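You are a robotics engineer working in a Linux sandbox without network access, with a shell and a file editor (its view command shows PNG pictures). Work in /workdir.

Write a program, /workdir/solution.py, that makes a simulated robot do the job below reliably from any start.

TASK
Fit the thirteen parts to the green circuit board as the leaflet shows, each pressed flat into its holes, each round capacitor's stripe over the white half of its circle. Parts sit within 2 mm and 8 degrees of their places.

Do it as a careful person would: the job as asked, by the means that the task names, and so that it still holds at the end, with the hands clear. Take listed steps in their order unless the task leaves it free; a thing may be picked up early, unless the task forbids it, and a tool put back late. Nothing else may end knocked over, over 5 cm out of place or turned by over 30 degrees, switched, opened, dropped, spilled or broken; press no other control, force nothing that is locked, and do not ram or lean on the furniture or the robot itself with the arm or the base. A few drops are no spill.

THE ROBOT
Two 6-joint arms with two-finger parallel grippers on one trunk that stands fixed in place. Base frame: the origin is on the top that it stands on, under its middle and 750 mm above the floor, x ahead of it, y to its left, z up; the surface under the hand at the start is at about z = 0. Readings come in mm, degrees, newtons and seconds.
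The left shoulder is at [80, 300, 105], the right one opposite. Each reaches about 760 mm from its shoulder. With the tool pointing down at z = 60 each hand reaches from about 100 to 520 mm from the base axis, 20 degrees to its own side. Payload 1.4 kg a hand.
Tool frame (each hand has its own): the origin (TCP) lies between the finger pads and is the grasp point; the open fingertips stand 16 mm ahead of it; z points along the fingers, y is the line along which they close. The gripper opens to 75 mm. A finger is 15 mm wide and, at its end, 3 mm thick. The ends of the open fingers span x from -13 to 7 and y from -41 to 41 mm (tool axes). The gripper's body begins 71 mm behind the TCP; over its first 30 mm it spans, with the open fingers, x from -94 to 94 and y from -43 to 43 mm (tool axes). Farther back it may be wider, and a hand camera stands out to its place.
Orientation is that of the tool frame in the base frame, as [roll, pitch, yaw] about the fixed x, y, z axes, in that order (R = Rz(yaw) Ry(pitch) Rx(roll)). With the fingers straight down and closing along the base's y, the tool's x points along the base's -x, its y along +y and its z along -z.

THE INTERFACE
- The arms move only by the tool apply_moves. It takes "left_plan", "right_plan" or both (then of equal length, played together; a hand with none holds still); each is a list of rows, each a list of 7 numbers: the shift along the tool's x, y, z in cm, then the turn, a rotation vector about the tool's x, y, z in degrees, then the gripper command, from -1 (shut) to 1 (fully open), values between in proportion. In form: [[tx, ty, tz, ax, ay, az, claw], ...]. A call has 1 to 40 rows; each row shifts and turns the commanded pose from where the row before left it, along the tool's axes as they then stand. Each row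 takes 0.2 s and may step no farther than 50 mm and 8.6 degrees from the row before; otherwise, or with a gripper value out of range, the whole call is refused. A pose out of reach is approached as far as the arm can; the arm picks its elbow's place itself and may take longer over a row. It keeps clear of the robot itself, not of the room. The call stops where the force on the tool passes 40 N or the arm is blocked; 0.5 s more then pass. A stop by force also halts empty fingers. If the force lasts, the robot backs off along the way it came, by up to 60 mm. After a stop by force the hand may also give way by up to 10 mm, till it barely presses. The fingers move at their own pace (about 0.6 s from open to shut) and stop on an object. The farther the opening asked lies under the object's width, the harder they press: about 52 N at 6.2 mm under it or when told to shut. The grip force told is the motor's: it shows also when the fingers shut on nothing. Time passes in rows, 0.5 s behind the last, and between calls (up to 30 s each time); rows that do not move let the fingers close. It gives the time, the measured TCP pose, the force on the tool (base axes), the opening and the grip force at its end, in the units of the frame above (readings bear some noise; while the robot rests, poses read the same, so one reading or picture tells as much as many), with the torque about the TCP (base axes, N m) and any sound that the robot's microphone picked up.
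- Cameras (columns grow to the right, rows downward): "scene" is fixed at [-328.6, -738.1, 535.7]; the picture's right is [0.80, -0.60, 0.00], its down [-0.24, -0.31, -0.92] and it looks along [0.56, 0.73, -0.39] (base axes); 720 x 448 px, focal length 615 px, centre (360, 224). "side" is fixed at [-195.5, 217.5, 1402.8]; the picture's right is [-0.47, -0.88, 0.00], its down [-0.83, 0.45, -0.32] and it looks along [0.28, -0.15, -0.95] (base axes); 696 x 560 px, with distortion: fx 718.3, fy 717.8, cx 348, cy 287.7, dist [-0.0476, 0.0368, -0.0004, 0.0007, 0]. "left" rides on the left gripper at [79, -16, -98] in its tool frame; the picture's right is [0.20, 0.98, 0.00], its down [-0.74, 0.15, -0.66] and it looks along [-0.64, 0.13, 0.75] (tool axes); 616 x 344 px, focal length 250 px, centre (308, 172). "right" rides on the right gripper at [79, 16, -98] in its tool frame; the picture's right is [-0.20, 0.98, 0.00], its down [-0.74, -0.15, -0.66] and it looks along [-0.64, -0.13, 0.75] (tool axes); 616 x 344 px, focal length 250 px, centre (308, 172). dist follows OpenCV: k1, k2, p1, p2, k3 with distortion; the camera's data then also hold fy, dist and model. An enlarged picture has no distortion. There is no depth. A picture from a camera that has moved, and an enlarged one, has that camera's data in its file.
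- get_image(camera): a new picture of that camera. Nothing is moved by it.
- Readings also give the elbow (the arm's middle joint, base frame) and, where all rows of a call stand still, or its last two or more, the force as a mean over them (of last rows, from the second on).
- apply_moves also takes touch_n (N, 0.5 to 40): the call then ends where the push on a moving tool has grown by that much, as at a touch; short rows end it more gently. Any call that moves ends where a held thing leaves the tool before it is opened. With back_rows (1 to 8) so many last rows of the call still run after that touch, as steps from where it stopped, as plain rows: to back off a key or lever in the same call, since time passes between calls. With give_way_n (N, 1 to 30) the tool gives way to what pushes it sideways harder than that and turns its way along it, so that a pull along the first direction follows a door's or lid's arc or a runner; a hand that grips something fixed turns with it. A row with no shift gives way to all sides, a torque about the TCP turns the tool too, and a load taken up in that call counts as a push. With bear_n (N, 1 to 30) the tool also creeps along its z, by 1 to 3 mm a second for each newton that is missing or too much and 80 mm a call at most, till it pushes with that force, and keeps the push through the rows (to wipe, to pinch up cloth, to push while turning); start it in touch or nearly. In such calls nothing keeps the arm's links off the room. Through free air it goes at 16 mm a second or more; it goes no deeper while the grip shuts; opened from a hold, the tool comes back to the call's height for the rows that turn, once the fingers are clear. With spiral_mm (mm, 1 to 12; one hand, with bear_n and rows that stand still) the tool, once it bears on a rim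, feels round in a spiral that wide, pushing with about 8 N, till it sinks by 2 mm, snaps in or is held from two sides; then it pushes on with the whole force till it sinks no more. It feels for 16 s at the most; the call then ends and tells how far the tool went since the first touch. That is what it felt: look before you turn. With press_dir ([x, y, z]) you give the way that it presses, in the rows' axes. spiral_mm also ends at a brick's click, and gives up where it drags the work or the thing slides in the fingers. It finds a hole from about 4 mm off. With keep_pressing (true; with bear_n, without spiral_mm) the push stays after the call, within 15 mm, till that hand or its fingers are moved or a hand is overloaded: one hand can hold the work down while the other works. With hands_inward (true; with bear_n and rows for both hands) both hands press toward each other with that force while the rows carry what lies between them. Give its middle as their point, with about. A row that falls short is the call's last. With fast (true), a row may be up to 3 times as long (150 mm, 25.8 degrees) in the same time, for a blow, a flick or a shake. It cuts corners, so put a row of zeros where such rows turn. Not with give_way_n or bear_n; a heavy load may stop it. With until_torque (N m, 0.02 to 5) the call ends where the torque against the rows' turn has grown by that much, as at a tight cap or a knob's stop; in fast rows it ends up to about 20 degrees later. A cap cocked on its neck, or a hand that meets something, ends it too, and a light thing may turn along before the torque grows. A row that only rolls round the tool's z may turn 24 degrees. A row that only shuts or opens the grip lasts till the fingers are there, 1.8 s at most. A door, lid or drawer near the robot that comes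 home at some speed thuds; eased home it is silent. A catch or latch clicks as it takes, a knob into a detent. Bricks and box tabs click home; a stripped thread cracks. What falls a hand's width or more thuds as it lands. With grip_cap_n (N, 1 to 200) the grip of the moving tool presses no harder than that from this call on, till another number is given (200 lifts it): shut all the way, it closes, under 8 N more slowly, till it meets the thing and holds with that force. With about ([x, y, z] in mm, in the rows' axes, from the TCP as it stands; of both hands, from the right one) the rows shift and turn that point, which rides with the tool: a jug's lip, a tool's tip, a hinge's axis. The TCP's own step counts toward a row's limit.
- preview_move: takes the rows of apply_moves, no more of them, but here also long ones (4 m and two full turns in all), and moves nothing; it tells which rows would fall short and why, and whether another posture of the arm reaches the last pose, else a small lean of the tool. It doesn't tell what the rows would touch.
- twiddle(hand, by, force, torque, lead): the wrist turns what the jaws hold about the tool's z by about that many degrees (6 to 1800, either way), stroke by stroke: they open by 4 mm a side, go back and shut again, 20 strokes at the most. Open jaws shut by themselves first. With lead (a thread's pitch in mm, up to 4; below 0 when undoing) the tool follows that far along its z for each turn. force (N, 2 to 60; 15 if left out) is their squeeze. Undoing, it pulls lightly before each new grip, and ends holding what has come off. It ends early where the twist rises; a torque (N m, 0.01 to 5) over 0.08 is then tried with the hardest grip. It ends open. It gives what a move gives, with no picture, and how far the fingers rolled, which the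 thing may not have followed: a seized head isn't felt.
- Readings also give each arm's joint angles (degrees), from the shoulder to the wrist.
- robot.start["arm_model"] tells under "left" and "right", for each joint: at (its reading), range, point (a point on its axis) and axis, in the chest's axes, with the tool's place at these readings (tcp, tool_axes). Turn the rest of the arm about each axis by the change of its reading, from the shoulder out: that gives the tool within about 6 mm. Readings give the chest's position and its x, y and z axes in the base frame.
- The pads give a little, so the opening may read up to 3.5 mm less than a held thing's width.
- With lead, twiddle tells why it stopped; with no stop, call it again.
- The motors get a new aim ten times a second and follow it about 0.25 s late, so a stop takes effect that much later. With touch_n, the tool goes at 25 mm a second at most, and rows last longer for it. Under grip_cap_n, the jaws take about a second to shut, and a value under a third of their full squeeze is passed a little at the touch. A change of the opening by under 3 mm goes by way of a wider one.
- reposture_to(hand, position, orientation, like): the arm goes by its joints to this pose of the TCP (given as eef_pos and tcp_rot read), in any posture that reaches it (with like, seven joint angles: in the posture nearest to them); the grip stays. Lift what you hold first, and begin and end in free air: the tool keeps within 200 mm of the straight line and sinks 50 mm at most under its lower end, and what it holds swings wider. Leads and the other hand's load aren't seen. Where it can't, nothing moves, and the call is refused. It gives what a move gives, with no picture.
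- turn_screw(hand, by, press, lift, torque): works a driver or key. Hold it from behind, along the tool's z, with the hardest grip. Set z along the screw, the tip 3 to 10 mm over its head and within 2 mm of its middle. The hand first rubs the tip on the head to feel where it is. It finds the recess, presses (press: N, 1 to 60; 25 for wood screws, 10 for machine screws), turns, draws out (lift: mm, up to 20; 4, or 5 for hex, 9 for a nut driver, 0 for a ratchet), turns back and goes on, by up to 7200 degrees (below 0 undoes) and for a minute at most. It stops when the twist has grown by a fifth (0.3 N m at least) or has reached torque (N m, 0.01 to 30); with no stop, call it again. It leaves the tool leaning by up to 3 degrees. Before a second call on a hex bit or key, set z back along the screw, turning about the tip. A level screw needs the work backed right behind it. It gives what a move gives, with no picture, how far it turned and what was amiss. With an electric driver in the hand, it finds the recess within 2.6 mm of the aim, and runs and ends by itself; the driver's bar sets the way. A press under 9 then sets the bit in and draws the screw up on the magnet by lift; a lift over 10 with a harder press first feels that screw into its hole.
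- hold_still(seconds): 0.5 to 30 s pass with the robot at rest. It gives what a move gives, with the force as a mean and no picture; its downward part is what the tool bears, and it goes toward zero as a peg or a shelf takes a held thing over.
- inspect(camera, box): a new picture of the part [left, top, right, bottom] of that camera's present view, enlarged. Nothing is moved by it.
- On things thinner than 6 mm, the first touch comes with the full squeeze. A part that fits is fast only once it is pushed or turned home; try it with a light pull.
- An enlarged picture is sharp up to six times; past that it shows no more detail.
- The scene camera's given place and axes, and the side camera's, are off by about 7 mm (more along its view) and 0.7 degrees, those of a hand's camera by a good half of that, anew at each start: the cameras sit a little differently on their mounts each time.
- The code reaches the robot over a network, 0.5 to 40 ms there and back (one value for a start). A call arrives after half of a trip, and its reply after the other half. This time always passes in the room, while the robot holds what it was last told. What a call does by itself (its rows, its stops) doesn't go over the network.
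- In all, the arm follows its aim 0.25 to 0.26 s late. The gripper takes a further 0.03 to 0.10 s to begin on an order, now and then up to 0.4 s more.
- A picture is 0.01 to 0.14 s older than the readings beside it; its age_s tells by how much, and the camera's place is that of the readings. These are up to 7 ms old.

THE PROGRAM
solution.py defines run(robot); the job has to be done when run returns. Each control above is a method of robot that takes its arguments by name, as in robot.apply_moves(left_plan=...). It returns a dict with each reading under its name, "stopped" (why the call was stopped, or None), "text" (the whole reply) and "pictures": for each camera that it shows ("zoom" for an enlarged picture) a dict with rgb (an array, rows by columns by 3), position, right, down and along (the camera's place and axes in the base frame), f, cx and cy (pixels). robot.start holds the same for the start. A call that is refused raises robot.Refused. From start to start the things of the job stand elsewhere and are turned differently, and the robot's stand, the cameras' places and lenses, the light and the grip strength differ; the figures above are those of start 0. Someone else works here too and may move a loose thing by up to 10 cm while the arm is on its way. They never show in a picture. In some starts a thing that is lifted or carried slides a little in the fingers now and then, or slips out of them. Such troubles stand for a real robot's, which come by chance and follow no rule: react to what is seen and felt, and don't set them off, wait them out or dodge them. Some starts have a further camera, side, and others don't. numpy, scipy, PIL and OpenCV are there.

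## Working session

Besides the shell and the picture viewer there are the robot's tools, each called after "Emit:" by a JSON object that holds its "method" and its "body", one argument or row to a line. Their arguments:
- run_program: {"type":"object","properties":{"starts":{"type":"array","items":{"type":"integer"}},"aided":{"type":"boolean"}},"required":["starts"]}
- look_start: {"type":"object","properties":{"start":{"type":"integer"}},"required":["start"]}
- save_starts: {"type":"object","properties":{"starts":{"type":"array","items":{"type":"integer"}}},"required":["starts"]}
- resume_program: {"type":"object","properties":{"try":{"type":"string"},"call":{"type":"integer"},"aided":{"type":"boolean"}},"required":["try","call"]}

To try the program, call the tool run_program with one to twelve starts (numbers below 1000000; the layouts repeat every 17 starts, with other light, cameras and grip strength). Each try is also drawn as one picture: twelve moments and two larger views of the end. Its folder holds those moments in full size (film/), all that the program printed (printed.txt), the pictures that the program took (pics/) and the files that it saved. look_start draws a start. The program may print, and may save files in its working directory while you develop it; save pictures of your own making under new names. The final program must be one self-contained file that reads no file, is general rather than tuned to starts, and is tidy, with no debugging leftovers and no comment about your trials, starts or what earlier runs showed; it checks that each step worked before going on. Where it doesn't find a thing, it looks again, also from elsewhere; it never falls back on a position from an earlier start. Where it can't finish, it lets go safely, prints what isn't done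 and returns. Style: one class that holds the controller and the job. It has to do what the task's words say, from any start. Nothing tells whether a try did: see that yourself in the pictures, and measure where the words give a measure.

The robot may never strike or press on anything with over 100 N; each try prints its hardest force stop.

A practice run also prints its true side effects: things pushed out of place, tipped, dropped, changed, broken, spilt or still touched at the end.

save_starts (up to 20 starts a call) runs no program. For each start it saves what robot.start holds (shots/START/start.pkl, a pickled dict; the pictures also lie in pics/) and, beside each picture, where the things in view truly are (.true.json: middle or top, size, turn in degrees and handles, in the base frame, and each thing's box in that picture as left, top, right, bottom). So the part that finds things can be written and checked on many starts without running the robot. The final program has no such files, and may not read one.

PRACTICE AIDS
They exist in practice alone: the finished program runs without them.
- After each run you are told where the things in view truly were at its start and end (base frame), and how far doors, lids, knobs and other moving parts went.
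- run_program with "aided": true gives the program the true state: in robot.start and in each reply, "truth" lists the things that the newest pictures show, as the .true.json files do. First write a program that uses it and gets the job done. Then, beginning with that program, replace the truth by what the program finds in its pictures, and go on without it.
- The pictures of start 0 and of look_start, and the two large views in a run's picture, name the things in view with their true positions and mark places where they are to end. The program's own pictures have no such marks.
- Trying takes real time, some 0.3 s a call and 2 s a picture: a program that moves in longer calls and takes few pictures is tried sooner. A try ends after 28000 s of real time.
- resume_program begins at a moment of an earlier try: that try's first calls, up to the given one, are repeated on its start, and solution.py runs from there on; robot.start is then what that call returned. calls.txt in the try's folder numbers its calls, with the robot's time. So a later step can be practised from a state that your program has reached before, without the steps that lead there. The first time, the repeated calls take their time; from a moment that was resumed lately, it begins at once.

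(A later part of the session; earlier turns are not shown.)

```bash
cd /workdir && wc -l src/*.py && cat opt.json && ls runs | tail -20
```

```text
   190 src/a_geom.py
   104 src/b_shapes.py
   138 src/c_parts.py
   150 src/d_fit.py
   241 src/e_search.py
   108 src/f_board.py
   116 src/g_space.py
    67 src/h_errors.py
   117 src/i_grasps.py
   129 src/j_bench.py
   347 src/m_control.py
    53 src/n_calibrate.py
   150 src/o_survey.py
   181 src/p_plan.py
   347 src/q_handle.py
   140 src/r_job.py
  2578 total
{"troubles":8,"step_limit":300,"limit":760,
"36":{"only":["coil","small capacitor","silver heat sink"]},
"37":{"only":["terminal","coil","large capacitor","black heat sink"]},
"38":{"only":["film capacitor","large capacitor","black heat sink"]},
"39":{"only":["varistor","coil","large capacitor","silver heat sink"],"drag":1,"put":1},
"40":{"only":["varistor","small capacitor"]},
"35":{"only":["inlet","large capacitor","silver heat sink","black heat sink"]}}
020_start42
020_start43
021_start35
021_start38
021_start41
021_start42
022_start34
022_start35
022_start36
022_start37
022_start38
022_start39
022_start40
022_start41
025_start35
025_start36
025_start37
025_start38
025_start39
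025_start40
```

```bash
cd /workdir && cat x_dev.py
```

```text
import time, pickle, traceback, os, json, copy
np.set_printoptions(precision=2,suppress=True,linewidth=220)
TN={'black mains inlet':'inlet','yellow film capacitor':'film capacitor','blue varistor':'varistor','mains choke':'choke','large black capacitor':'large capacitor','yellow transformer':'transformer','green terminal block':'terminal','copper rod coil':'coil','small green capacitor':'small capacitor','silver heat sink':'silver heat sink','black heat sink':'black heat sink'}
OPT=json.load(open('/workdir/opt.json')) if os.path.exists('/workdir/opt.json') else {}
OPT.update(OPT.get(os.getcwd().split('start')[-1],{}))
LOG=open('log.txt','w');os.makedirs('v',exist_ok=True)
MOVES=open('moves.pkl','wb')
def say(*a): print(*a,file=LOG,flush=True)
class Skip(Exception):pass
class Counter:
    def __init__(s,robot,n=0): s._r=robot;s.n=n;s.start=robot.start;s.Refused=robot.Refused
    def __getattr__(s,name):
        f=getattr(s._r,name)
        def g(**k):
            s.n+=1;r=f(**k)
            if r.get('stopped'):say('  !! call',s.n,name,'stopped:',r['stopped'],'|',r['text'][:260].replace('\n',' ; '))
            elif name in('apply_moves','reposture_to'):
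                odd=[l for l in r['text'].split('\n') if l and 'allow a turn' not in l and not l.startswith(('time_s','left_','right_','chest'))]
                if odd:say('  ?? call',s.n,odd)
                pass
            elif name=='preview_move' and 'every row' not in r['text']:say('  ?? preview',s.n,r['text'][:170].replace('\n',' ; '),'of',len(list(k.values())[0]))
            for key in r:
                if 'sound' in key or 'heard' in key:
                    if r[key]:say('  !! call',s.n,key,r[key])
            return r
        return g
def slim(v):
    d={k:x for k,x in vars(v).items() if k not in('tones','rgb','screens')};d['jpg']=cv2.imencode('.jpg',v.rgb[:,:,::-1],[1,96])[1];d['screens']=list(v.screens);return d
_seating=seating
def seating(kind,seat,P,eye):
    r=_seating(kind,seat,P,eye);t=-(r.off[:2]@r.ray[:2])/(r.ray[:2]@r.ray[:2]);c=r.off+t*r.ray
    say('     seat: off',r.off,'turn',r.turn,'ray',r.ray,'axis at h %.1f stray %.1f t %.1f'%(c[2],np.hypot(*c[:2]),t),'HOME' if r.home else 'entered' if r.entered else 'out');return r
_settle_roll=settle_roll
def settle_roll(kind,fit,views,maps):
    r=_settle_roll(kind,fit,views,maps);pickle.dump(dict(views=[slim(v) for v in views],kind=kind.name,first=fit.pose,slides=fit.slides,fit=r and r.pose),open('v/ro%04d.pkl'%views[-1].n,'wb'))
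    if r:say('     roll #%d'%views[-1].n,rotvec(inv(fit.pose)@r.pose),'sup %.2f col %.2f'%(r.support,r.colour),'slides',r.slides.ravel())
    return r
_follow_part=follow_part
def follow_part(kind,view,P,cov,search):
    f=_follow_part(kind,view,P,cov,search);d=slim(view);d.update(kind=kind.name,guess=P,cov=cov,search=search,fit=f and f.pose);pickle.dump(d,open('v/%04d.pkl'%view.n,'wb'))
    if f:
        m=[kind.model.middle];ch=np.r_[(carry(f.pose,m)-carry(P,m))[0]@view.tool[:3,:3],rotvec(f.pose@inv(P))@view.tool[:3,:3]]
        say('     #%d fit'%view.n,ch,'sup %.2f col %.2f len %.0f swell %.1f'%(f.support,f.colour,f.length,f.swell))
    else:say('     #%d no fit'%view.n)
    return f
class Dev(BoardFitter):
    troubles=0;t0=0
    def look(s,*a,**k):
        v=super().look(*a,**k);v.n=s.robot.n;return v
    def follow(s,h,commands):
        q0=s.aimed_joints(h)
        try:super().follow(h,commands)
        finally:
            t=s.joints(h)-s.aimed_joints(h);pickle.dump(dict(n=s.robot.n,hand=h,q0=q0,commands=np.array(commands),q=s.joints(h),other=s.joints(OTHER[h]),text=s.reply['text'],width=s.opening(h),other_width=s.opening(OTHER[h])),MOVES);MOVES.flush()
            if np.abs(t).max()>2.5:say('  trail call',s.robot.n,h,t,'q',s.joints(h))
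    def report(s,t): s.troubles+=1;say('  TROUBLE',type(t).__name__,t,'@',[f.name for f in traceback.extract_tb(t.__traceback__)][2:])
    def stamp(s,*a): say('[%d %.0fs cpu %.0f]'%(s.robot.n,s.reply['time_s'],time.process_time()),*a)
    def save(s):
        d={k:v for k,v in vars(s).items() if k not in('robot','kinds','print_model','stances','parts','held','reply','last')}
        d['parts']=[{**vars(p),'kind':p.kind.name} for p in s.parts];d['held']={h:next((i for i,p in enumerate(s.parts) if p is s.held[h]),None) for h in HANDS}
        d['reply']={k:v for k,v in s.reply.items() if k!='pictures'};d['n']=s.robot.n;d['start_pictures']=s.robot.start['pictures'] if 'left' in s.robot.start.get('pictures',{}) else None
        pickle.dump(d,open('v/ck%04d.pkl'%s.robot.n,'wb'))
    def fit_step(s,name,slot):
        if name not in OPT.get('only',[name]):return False
        s.stamp('=========',name);s.troubles=0;s.t0=s.reply['time_s']
        if s.reply['time_s']>OPT.get('limit',1e9):raise SystemExit('time')
        try:r=super().fit_step(name,slot)
        except Skip:r=False
        except Exception:say(traceback.format_exc());r=False;s.recover()
        s.stamp('done' if r else 'FAILED',name);return r
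    def advance(s,part):
        if s.troubles>=OPT.get('troubles',99) or s.reply['time_s']-s.t0>OPT.get('step_limit',1e9):raise Skip()
        s.save();return super().advance(part)
    def plan_pick(s,part,P):
        r=super().plan_pick(part,P)
        if r:say('   plan',r.hand,'cost %.1f'%r.cost,'at',carry(P,[part.kind.centre])[0].round(),'up',P[2,:3],'tip',carry(r.grasp,[[TIP_MIDDLE,0,TIP]])[0].round(1),'lean %.0f open %.0f'%(np.degrees(np.arccos(-(P@r.grasp)[2,2])),r.opening))
        return r
    def pick(s,part,plan): s.stamp('pick');return super().pick(part,plan)
    def take(s,part):
        if OPT.get('drag') and not getattr(s,'dragged',None)==s.t0:
            s.dragged=s.t0;p=s.plan_drag(part)
            if p:return s.drag(part,p)
        return super().take(part)
    def bring(s,h,part):
        if OPT.get('put') and not getattr(s,'putted',None)==s.t0:
            s.putted=s.t0;return s.put_down(h,part)
        return super().bring(h,part)
    def drag(s,part,p):
        s.stamp('drag',p.hand,'cost %.1f'%p.cost,'from',carry(part.pose,[part.kind.centre])[0].round(),'step',p.step.round(),'dip',p.dip,'lean %.0f'%np.degrees(np.arccos(-p.start[2,2])));super().drag(part,p);say('    dragged to',carry(part.pose,[part.kind.centre])[0].round())
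    def present(s,h,part):
        s.stamp('present',h);g=part.grip;super().present(h,part);say('    PRESENTED turn',rotvec(inv(g)@part.grip))
    def hand_over(s,h,part,plan): s.stamp('hand_over',h,'cost %.1f'%plan.cost,'taken tip',carry(plan.taken,[[TIP_MIDDLE,0,TIP]])[0].round(1),'z',plan.taken[:3,2]);return super().hand_over(h,part,plan)
    def insert(s,h,part): s.stamp('insert',h,'tip',carry(inv(part.grip),[[TIP_MIDDLE,0,TIP]])[0].round(1),'z',part.grip[2,:3]);return super().insert(h,part)
    def put_down(s,h,part): s.stamp('put_down',h);return super().put_down(h,part)
    def dock(s,h,hover,T,*a):
        n=s.robot.n;s.docking=T
        try:super().dock(h,hover,T,*a)
        finally:s.docking=None
    docking=None
    def glide(s,h,T,*a):
        super().glide(h,T,*a)
        if s.docking is T:say('       land',untwist(inv(T)@s.tool(h)),'room %.0f'%s.clearance(h,s.true_joints(h)),'F',s.reply[h+'_wrist_force'])
    def grasp(s,h,part,P):
        try:super().grasp(h,part,P)
        finally:say('     grasp opening %.1f of %.1f force %.0f'%(s.opening(h),grasp_width(part.kind,inv(part.grip)),s.reply[h+'_gripper_force']))
    def line_up(s,h,part,seat,bias):
        n=s.robot.n;r=super().line_up(h,part,seat,bias);say('    line_up',(s.robot.n-n)//2,'bias',bias);return r
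    def press(s,h,part,seat,force):
        super().press(h,part,seat,force);say('    press',force,'kin',untwist(inv(seat)@s.tool(h)@part.grip),'F',s.reply[h+'_wrist_force'])
    def regard_board(s,view,guesses):
        try:r=super().regard_board(view,guesses)
        except Trouble:
            pickle.dump(dict(view=slim(view),guesses=guesses),open('v/bo%04d.pkl'%view.n,'wb'));raise
        d=untwist(inv(guesses[0])@r)
        if np.abs(d).max()>1.5:say('     board moved',d)
        return r
    def two_views(s,*a,**k):
        s.last=super().two_views(*a,**k);return s.last
    def examine(s,spot,kinds,*a):
        kinds=list(kinds);f=super().examine(spot,kinds,*a);vs=s.last;del s.last
        if vs:pickle.dump(dict(views=[slim(v) for v in vs],spot=spot,floor=floor_heights(s.fixtures,spot),kinds=[k.name for k in kinds],fit=f and (f.kind.name,f.pose,f.slides)),open('v/ex%04d.pkl'%s.robot.n,'wb'))
        s.stamp('examine',np.round(spot),*((f.kind.name,carry(f.pose,[f.kind.model.middle])[0].round(),'up',f.pose[2,:3],'sup %.2f col %.2f score %.0f lead %.1f'%(f.support,f.colour,f.score,f.lead)) if f else ('nothing',len(vs))));return f
    def scan(s,*a):
        vs=super().scan(*a);pickle.dump([slim(v) for v in vs],open('v/sc%04d.pkl'%s.robot.n,'wb'));s.stamp('scanned',len(vs));return vs
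    def survey(s,around=None):
        if s.parts and around is None:
            s.troubles+=1
            if s.troubles>=OPT.get('troubles',99):raise Skip()
        s.stamp('survey',around);s.save();super().survey(around);s.stamp('surveyed, lacking',[k.name for k in s.lacking()],'oddments',len(s.oddments))
    def measure(s,part):
        s.stamp('measure');r=super().measure(part);vs=s.last;del s.last
        pickle.dump(dict(views=[slim(v) for v in vs],kind=part.kind.name,seat=s.board@part.seat,fit=r),open('v/me%04d.pkl'%s.robot.n,'wb'))
        say('   MEASURED',part.kind.name,None if r is None else untwist(r));return r
def run(robot):
    if OPT.get('resume'):
        d=pickle.load(open(OPT['resume'],'rb'));R=Counter(robot,d.pop('n'));R.start={**d['reply'],'pictures':d.pop('start_pictures')};c=Dev(R);vars(c).update(d)
        c.parts=[Record(**{**p,'kind':c.kinds[p['kind']]}) for p in d['parts']];c.held={h:None if i is None else c.parts[i] for h,i in d['held'].items()}
        say('resumed',d['reply']['time_s'],robot.start.get('time_s'))
        for name,u,v in STEPS:
            if not (c.occupant(shift(u,v,0)) and c.occupant(shift(u,v,0)).sure):c.fit_step(name,shift(u,v,0));c.persist(c.empty_hands)
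        return
    c=Dev(Counter(robot))
    try:c.work()
    except BaseException:say(traceback.format_exc())
    import resource;c.stamp('end','rss',resource.getrusage(resource.RUSAGE_SELF).ru_maxrss//1000)
```

```bash
cd /workdir && cat src/m_control.py
```

```text
# ---------------------------------------------------------------- the controller and the job

REST = np.array([-55.0, -3.0, 96.0, 74.0, 90.0, 0.0])
SHOULDER = np.array([0.0, 1, 0, 0, 0, 0])
PUSHES = (5.0, 14.0, 23.0)
DETOUR, HOPELESS = 14.0, 24.0
CRUISE = 52.0


class Trouble(Exception):
    """A step did not go as meant."""


class NoWay(Trouble):
    """An arm found no free way, and is where it was."""


class Missing(Trouble):
    """A part does not lie as it was thought to."""


class BoardFitter:
    """The controller of both arms, and the job."""

    def __init__(self, robot):
        self.robot = robot
        self.reply = robot.start
        self.rng = np.random.default_rng(0)
        self.aim = {hand: self.reading(hand) for hand in HANDS}
        self.width = {hand: OPEN for hand in HANDS}
        self.arm = {hand: arm_model(hand, USUAL_ERRORS) for hand in HANDS}
        self.white = {hand: np.ones(3) for hand in HANDS}
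        self.held = {hand: None for hand in HANDS}
        self.kinds = {name: build_kind(name) for name in KINDS}
        self.print_model = board_model()
        self.board = None
        self.sightings = []
        self.parts = []
        self.stances = {}
        self.heard = {"snap": 0, "pop": 0}
        self.calls = {hand: 0 for hand in HANDS}
        self.goals, self.failures = [], []
        self.fixed, self.guard = stand_blocks(), guard_blocks()
        self.fixtures, self.oddments = [], []
        self.walls = [wall_block(380, 2000, True), wall_block(385, 2000, False)]

    # ------------------------------------------------------------ readings

    def reading(self, hand):
        R = Rotation.from_euler("xyz", self.reply[hand + "_tcp_rot"], degrees=True).as_matrix()
        return pose(R, self.reply[hand + "_eef_pos"])

    def opening(self, hand):
        return float(self.reply[hand + "_gripper_width"])

    def joints(self, hand):
        return inverse(hand, self.reading(hand))[0]

    def aimed_joints(self, hand):
        return inverse(hand, self.aim[hand])[0]

    def joint_errors(self, hand, q, trail=0.0):
        return (error_causes(hand, q, trail) * self.arm[hand].joints).sum(-2)

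    def true_joints(self, hand):
        q = self.joints(hand)
        return q + self.joint_errors(hand, q, q - self.aimed_joints(hand))

    def motor_joints(self, hand, q, trail=0.0):
        """The readings at which the joints truly stand at q."""
        return q - self.joint_errors(hand, q - self.arm[hand].joints[0], trail)

    def tool_at(self, hand, q):
        return self.arm[hand].foot @ forward(hand, q)

    def tool(self, hand):
        """The tool's true pose."""
        return self.tool_at(hand, self.true_joints(hand))

    def solve(self, hand, T):
        """True joint angles for tool poses, and the room that their readings have within the joints' ranges."""
        q, room = inverse(hand, inv(self.arm[hand].foot) @ T)
        motor = q - self.arm[hand].joints[0]
        return q, np.minimum(room + 3, np.minimum(motor - JOINT_LOW, JOINT_HIGH - motor).min(-1))

    # ------------------------------------------------------------ pictures

    def look(self, hand, target=None, span=None):
        """A view from a hand's camera; with a target, enlarged to show so many mm around it from top to bottom."""
        if target is None:
            picture = self.robot.get_image(camera=hand)["pictures"][hand]
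        else:
            whole = self.lens(hand, self.tool(hand))
            pixel, depth = project(whole, np.asarray(target, float))
            size = np.array(whole.rgb.shape[1::-1])
            half = size / 2 * np.clip(span * whole.f / depth / size[1], 1 / 6, 1)
            middle = np.clip(pixel + 0.5, half, size - half)
            picture = self.robot.inspect(camera=hand, box=np.r_[middle - half, middle + half].round(2).tolist())["pictures"]["zoom"]
        axes = rot(rotvec(np.stack([picture[name] for name in ("right", "down", "along")], 1)))
        q = inverse(hand, pose(axes @ camera_mount(hand)[:3, :3].T, self.reply[hand + "_eef_pos"]))[0]
        view = Record(rgb=picture["rgb"], f=picture["f"], centre=np.array([picture["cx"], picture["cy"]]) - 0.5, tones=None,
                      hand=hand, q=q, trail=q - self.aimed_joints(hand), white=self.white[hand], doubt=1e-3)
        view.tool = self.tool_at(hand, q + self.joint_errors(hand, q, view.trail))
        view.camera = view.tool @ self.arm[hand].mount
        view.screens = [(view.tool, finger_screen(round(self.opening(hand))))]
        if distance(self.tool(OTHER[hand]), view.camera) < 350:
            view.screens.append((self.tool(OTHER[hand]), finger_screen(round(self.opening(OTHER[hand])))))
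        return view

    def lens(self, hand, T):
        """The frame of a hand camera's whole picture at a tool pose."""
        picture = self.robot.start["pictures"][hand]
        return Record(rgb=picture["rgb"], f=picture["f"], centre=np.array([picture["cx"], picture["cy"]]) - 0.5,
                      camera=T @ self.arm[hand].mount)

    def shown(self, hand, T, points, border=12):
        """Which points a hand's camera shows, clear of its own fingers, from each of many tool poses."""
        view = self.lens(hand, np.eye(4))
        local = carry(inv(T), points)
        pixels, depth = project(view, local)
        shown = in_picture(view, pixels, border) & (depth > 50)
        shown[shown] = ~hidden(finger_screen(round(self.width[hand])), local[shown], view.camera[:3, 3], 3.0)
        return shown

    def viewpoints(self, hand, points, near, far, steep, count=3000, margin=18.0, axes=np.eye(3)):
        """Free postures from which a hand's camera shows most of some points, and the camera's places there.

        It looks from a range of distances, and from a range of angles over the x-y plane of some axes.
        """
        target = np.mean(points, axis=0)
        rise = np.degrees(np.arcsin(self.rng.uniform(*np.sin(np.radians(steep)), count)))
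        around, roll = axis_rot(2, self.rng.uniform(0, 360, (2, count)))
        facing = axes @ around @ axis_rot(1, 90 + rise) @ roll
        askance = rot(self.rng.uniform(-1, 1, (count, 3)) * (20, 25, 0))
        eyes = target - facing[:, :, 2] * self.rng.uniform(near, far, (count, 1))
        T = pose(facing @ askance, eyes) @ inv(self.arm[hand].mount)
        q, room = self.solve(hand, T)
        k = np.flatnonzero(room > 6)
        k = k[self.shown(hand, T[k], points).mean(1) > 0.8]
        k = k[self.height(hand, q[k]) > CRUISE + 5]
        k = k[self.clearance(hand, q[k]) > margin]
        return q[k], eyes[k]

    # ------------------------------------------------------------ room

    def tool_balls(self, hand):
        balls = [finger_balls(self.width[hand]), hand_balls(hand)]
        part = self.held[hand]
        if part:
            balls.append(place_balls(part.grip, part.kind.balls))
        return np.concatenate(balls)

    def body(self, hand, q=None):
        return arm_balls(hand, self.arm[hand].foot, self.true_joints(hand) if q is None else q, self.tool_balls(hand))

    def blocks(self, without=None):
        return self.fixed + self.fixtures + self.walls + self.oddments + [p.block for p in self.parts if p.block and p is not without]

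    @staticmethod
    def room_around(balls, blocks, other):
        """How far an arm's balls stay from blocks, from the arm itself and from other balls."""
        itself = ball_gaps(balls[..., :3, :], balls[..., LINKS:, :]) + 10
        other = other + (np.arange(other.shape[-2]) < LINKS)[:, None] * (0, 0, 0, 20)
        return np.minimum(np.minimum(gaps(balls[..., 3:, :], blocks), itself), ball_gaps(balls, other))

    def clearance(self, hand, q):
        return self.room_around(self.body(hand, q), self.blocks() + self.guard, self.body(OTHER[hand]))

    def height(self, hand, q):
        """How high the lowest point of a hand and its load is."""
        balls = place_balls(self.tool_at(hand, q), self.tool_balls(hand))
        return (balls[..., 2] - balls[..., 3]).min(-1)

    def route(self, hand, start, goal, margin=14.0):
        """Corners of a free path between true joint angles, or None."""
        tests = [(measure, np.minimum(measure(hand, np.array([start, goal])) - 1.5, least), least)
                 for measure, least in ((self.height, CRUISE), (self.clearance, margin))]

        def free(way):
            path = np.r_[[start], joint_path(hand, [start, *way], 0.4)]
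            T = forward(hand, path)
            near = np.stack([distance(T, T[k]) + 2 * angle_between(T, T[k]) for k in (0, -1)], 1)
            return all((measure(hand, path) >= np.minimum((ends + 0.12 * near).min(1), least)).all() for measure, ends, least in tests)

        if free([goal]):
            return [goal]
        ends = forward(hand, np.array([start, goal]))
        for spread in (0.3, 0.6, 1.0, 1.6):
            lifts = self.rng.normal(size=(50, 1, 3)) * 40 + self.rng.normal(size=(50, 2, 3)) * 20 + (-20, 0, 70)
            pairs, room = inverse(hand, pose(None, spread * lifts) @ ends @ shift(0, 0, -30 * spread))
            pairs = pairs[room.min(1) > -60].clip(JOINT_LOW + 6, JOINT_HIGH - 6)
            middles = (start + goal) / 2 + spread * (self.rng.normal(size=(50, 1, 6)) * (12, 15, 15, 25, 20, 25) + (0, -12, 0, -10, 0, 0))
            middles = middles.clip(JOINT_LOW + 6, JOINT_HIGH - 6)
            ways = [*pairs, *middles, *(np.array([a, m[0], b]) for (a, b), m in zip(pairs, middles))]
            for way in sorted(ways, key=lambda way: np.abs(np.diff([start, *way, goal], axis=0)).max(1).sum()):
                if self.clearance(hand, way).min() > tests[1][1].min() and free([*way, goal]):
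                    return [*way, goal]
        return None

    # ------------------------------------------------------------ moves

    def rows(self, hand, aims):
        """The plan that takes a hand's commanded pose through some poses, with its wanted opening or its grip."""
        claw = -1.0 if self.held[hand] else float(np.clip(2 * self.width[hand] / OPEN - 1, -1, 1))
        poses = np.concatenate([[self.aim[hand]], aims])
        steps = untwist(inv(poses[:-1]) @ poses[1:]) / [10, 10, 10, 1, 1, 1]
        return {hand + "_plan": [row + [claw] for row in steps.tolist()]}

    def permitted(self, hand, commands):
        """How many of some closely spaced joint commands the robot's own guard lets pass."""
        picks = np.unique(np.linspace(0, len(commands) - 1, 40).round().astype(int))
        text = self.robot.preview_move(**self.rows(hand, forward(hand, commands[picks])))["text"]
        short = re.search(r"fall short: rows? (\d+)", text)
        return picks[int(short[1]) - 1] if short else len(commands)

    def follow(self, hand, commands):
        """Lead the joints' commands through these values."""
        aims = forward(hand, joint_path(hand, [self.aimed_joints(hand), *commands]))
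        for some in np.split(aims, range(40, len(aims), 40)):
            self.reply = self.robot.apply_moves(**self.rows(hand, some))
            self.aim[hand] = some[-1]
            self.calls[hand] += 1
            for sound in self.heard:
                self.heard[sound] += sound in str(self.reply.get("heard"))
            if self.reply["stopped"] or "out of reach" in self.reply["text"]:
                reason = "was stopped" if self.reply["stopped"] else "fell short"
                self.aim[hand] = self.reading(hand)
                self.resume(hand)
                self.check_hold(hand)
                raise Trouble(f"the {hand} arm {reason}")

    def resume(self, hand, after=0):
        """Set the commanded pose anew, to where the tool is: it drifts over many calls, and is unknown after a stop."""
        if self.calls[hand] >= after:
            with suppress(self.robot.Refused):
                T = self.reading(hand)
                self.reply = self.robot.reposture_to(hand=hand, position=list(self.reply[hand + "_eef_pos"]),
                                                     orientation=list(self.reply[hand + "_tcp_rot"]),
                                                     like=list(self.reply[hand + "_joint angles"]))
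                self.aim[hand], self.calls[hand] = T, 0

    def set_fingers(self, hand, width):
        self.width[hand] = min(width, OPEN)
        self.follow(hand, [self.aimed_joints(hand)] * 2)

    def travel(self, hand, goal, onward=()):
        """Go through free air to true joint angles, provided that the arm may go on from there to some tool poses."""
        self.resume(hand, after=10)
        start = self.true_joints(hand)
        for margin in (14.0, 26.0, 40.0):
            way = self.route(hand, start, goal, margin)
            if way is None:
                break
            way = np.array([start, *way])
            leads = np.clip(np.diff(way, axis=0), -1, 1) * friction_lag(hand, way[1:])
            path = joint_path(hand, [self.aimed_joints(hand), *(self.motor_joints(hand, way[1:], -leads) + leads)])
            further = [self.motor_joints(hand, self.solve(hand, T)[0]) for T in onward]
            whole = np.r_[path, joint_path(hand, [path[-1], path[-1], *further])]
            passed = self.permitted(hand, whole)
            if passed == len(whole):
                return self.run_along(hand, np.r_[[self.aimed_joints(hand)], path])
            if passed >= len(path) - 1:
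                break
        raise NoWay(f"no free way for the {hand} arm")

    def run_along(self, hand, path):
        """Follow a path of joint commands and ease in at its end; if something is in the way, go back."""
        try:
            self.follow(hand, np.r_[path[1:-1], path[-2] + (path[-1] - path[-2]) * np.array([[0.7], [0.93], [1.0]])])
        except Missing:
            raise
        except Trouble as trouble:
            reached = np.argmin(np.abs(path - self.joints(hand)).max(1))
            self.follow(hand, path[:max(reached, 1)][::-1])
            self.resume(hand)
            raise NoWay(trouble) from None

    def approach(self, hand, hover, T):
        """Travel to a hover from which the tool is to go on to T. Should the step fail, such poses are avoided."""
        self.goals.append((hand, T))
        self.travel(hand, self.solve(hand, hover)[0], [T])

    def tour(self, hand, postures):
        """Go to each of some postures that has a free way, the nearest first, and yield there."""
        todo = list(postures)
        if todo:
            self.rest(OTHER[hand])
        while todo:
            try:
                self.travel(hand, todo.pop(np.argmin(np.abs(todo - self.true_joints(hand)).max(1))))
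            except NoWay:
                continue
            yield

    def is_out(self, hand):
        return np.abs(self.true_joints(hand) - REST).max() > 6

    def rest(self, hand):
        if self.is_out(hand):
            self.travel(hand, REST)

    def straight(self, hand, T, stride):
        """Commands that take the tool straight to a true pose, each joint's leading by its friction."""
        start = self.tool(hand)
        count = int(max(distance(start, T), 2 * angle_between(start, T)) / stride) + 2
        q, room = self.solve(hand, blend(start, T, np.sin(np.pi / 2 * np.linspace(0, 1, count + 1)[1:] ** 1.2)))
        if room.min() < -2:
            raise Trouble(f"the {hand} arm can't reach that far")
        lead = np.clip((q[-1] - self.true_joints(hand)) / 0.3, -1, 1) * friction_lag(hand, q[-1])
        return self.motor_joints(hand, np.r_[q, q[-1:]], -lead) + lead

    def glide(self, hand, T, stride=10.0, bias=0.0):
        self.follow(hand, self.straight(hand, T, stride) + bias)

    def lift_for(self, hand, T):
        """The shortest way up from a tool pose, past the fingers' sides, that leaves them well clear of all things."""
        lifts = unit(UP - T[:3, 1] * T[2, 1]) * np.arange(16, 70, 3)[:, None]
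        hovers = pose(None, lifts) @ T
        clear = np.minimum(skin_gaps(hovers, self.width[hand], self.blocks()), 11)
        return lifts[np.argmax(clear + 3 * np.minimum(self.solve(hand, hovers)[1] - 2, 0))]

    def hover_for(self, hand, T, back):
        """A pose, back from T by a vector and a little askew, from which every joint has some way to go to T."""
        hovers = shift(back) @ T @ twist(self.rng.uniform(-1, 1, (200, 6)) * (1.0, 1.0, 1.0, 3.0, 3.0, 3.0))
        q, room = self.solve(hand, hovers)
        way = np.abs(q - self.solve(hand, T)[0]) / (0.7, 1.5, 1.5, 1.5, 1.5, 1.5)
        return hovers[np.argmax(np.minimum(way, 1.2).min(1) + 0.1 * np.minimum(way, 1).sum(1) + np.minimum(room - 3, 0))]

    def joint_miss(self, hand, T):
        return np.clip(self.solve(hand, T)[0] - self.true_joints(hand), -1.2, 1.2)

    def dock(self, hand, hover, T, tolerance):
        """Come by a hover to a pose, anew until the fingertips lie within a tolerance along the tool's axes."""
        bias = 0.0
        for attempt in range(5):
            self.glide(hand, hover)
            self.glide(hand, T, 6.0, bias)
            miss = carry(inv(T) @ self.tool(hand), [[0, 0, TIP]])[0] - (0, 0, TIP)
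            if (np.abs(miss) < np.multiply(tolerance, 1 + 0.3 * attempt)).all():
                return
            if np.linalg.norm(miss) > 7 - attempt:
                break
            bias = np.clip(bias + 0.7 * self.joint_miss(hand, T), -1.5, 1.5)
        self.glide(hand, hover)
        raise Trouble(f"the {hand} fingers did not get to their place")
```

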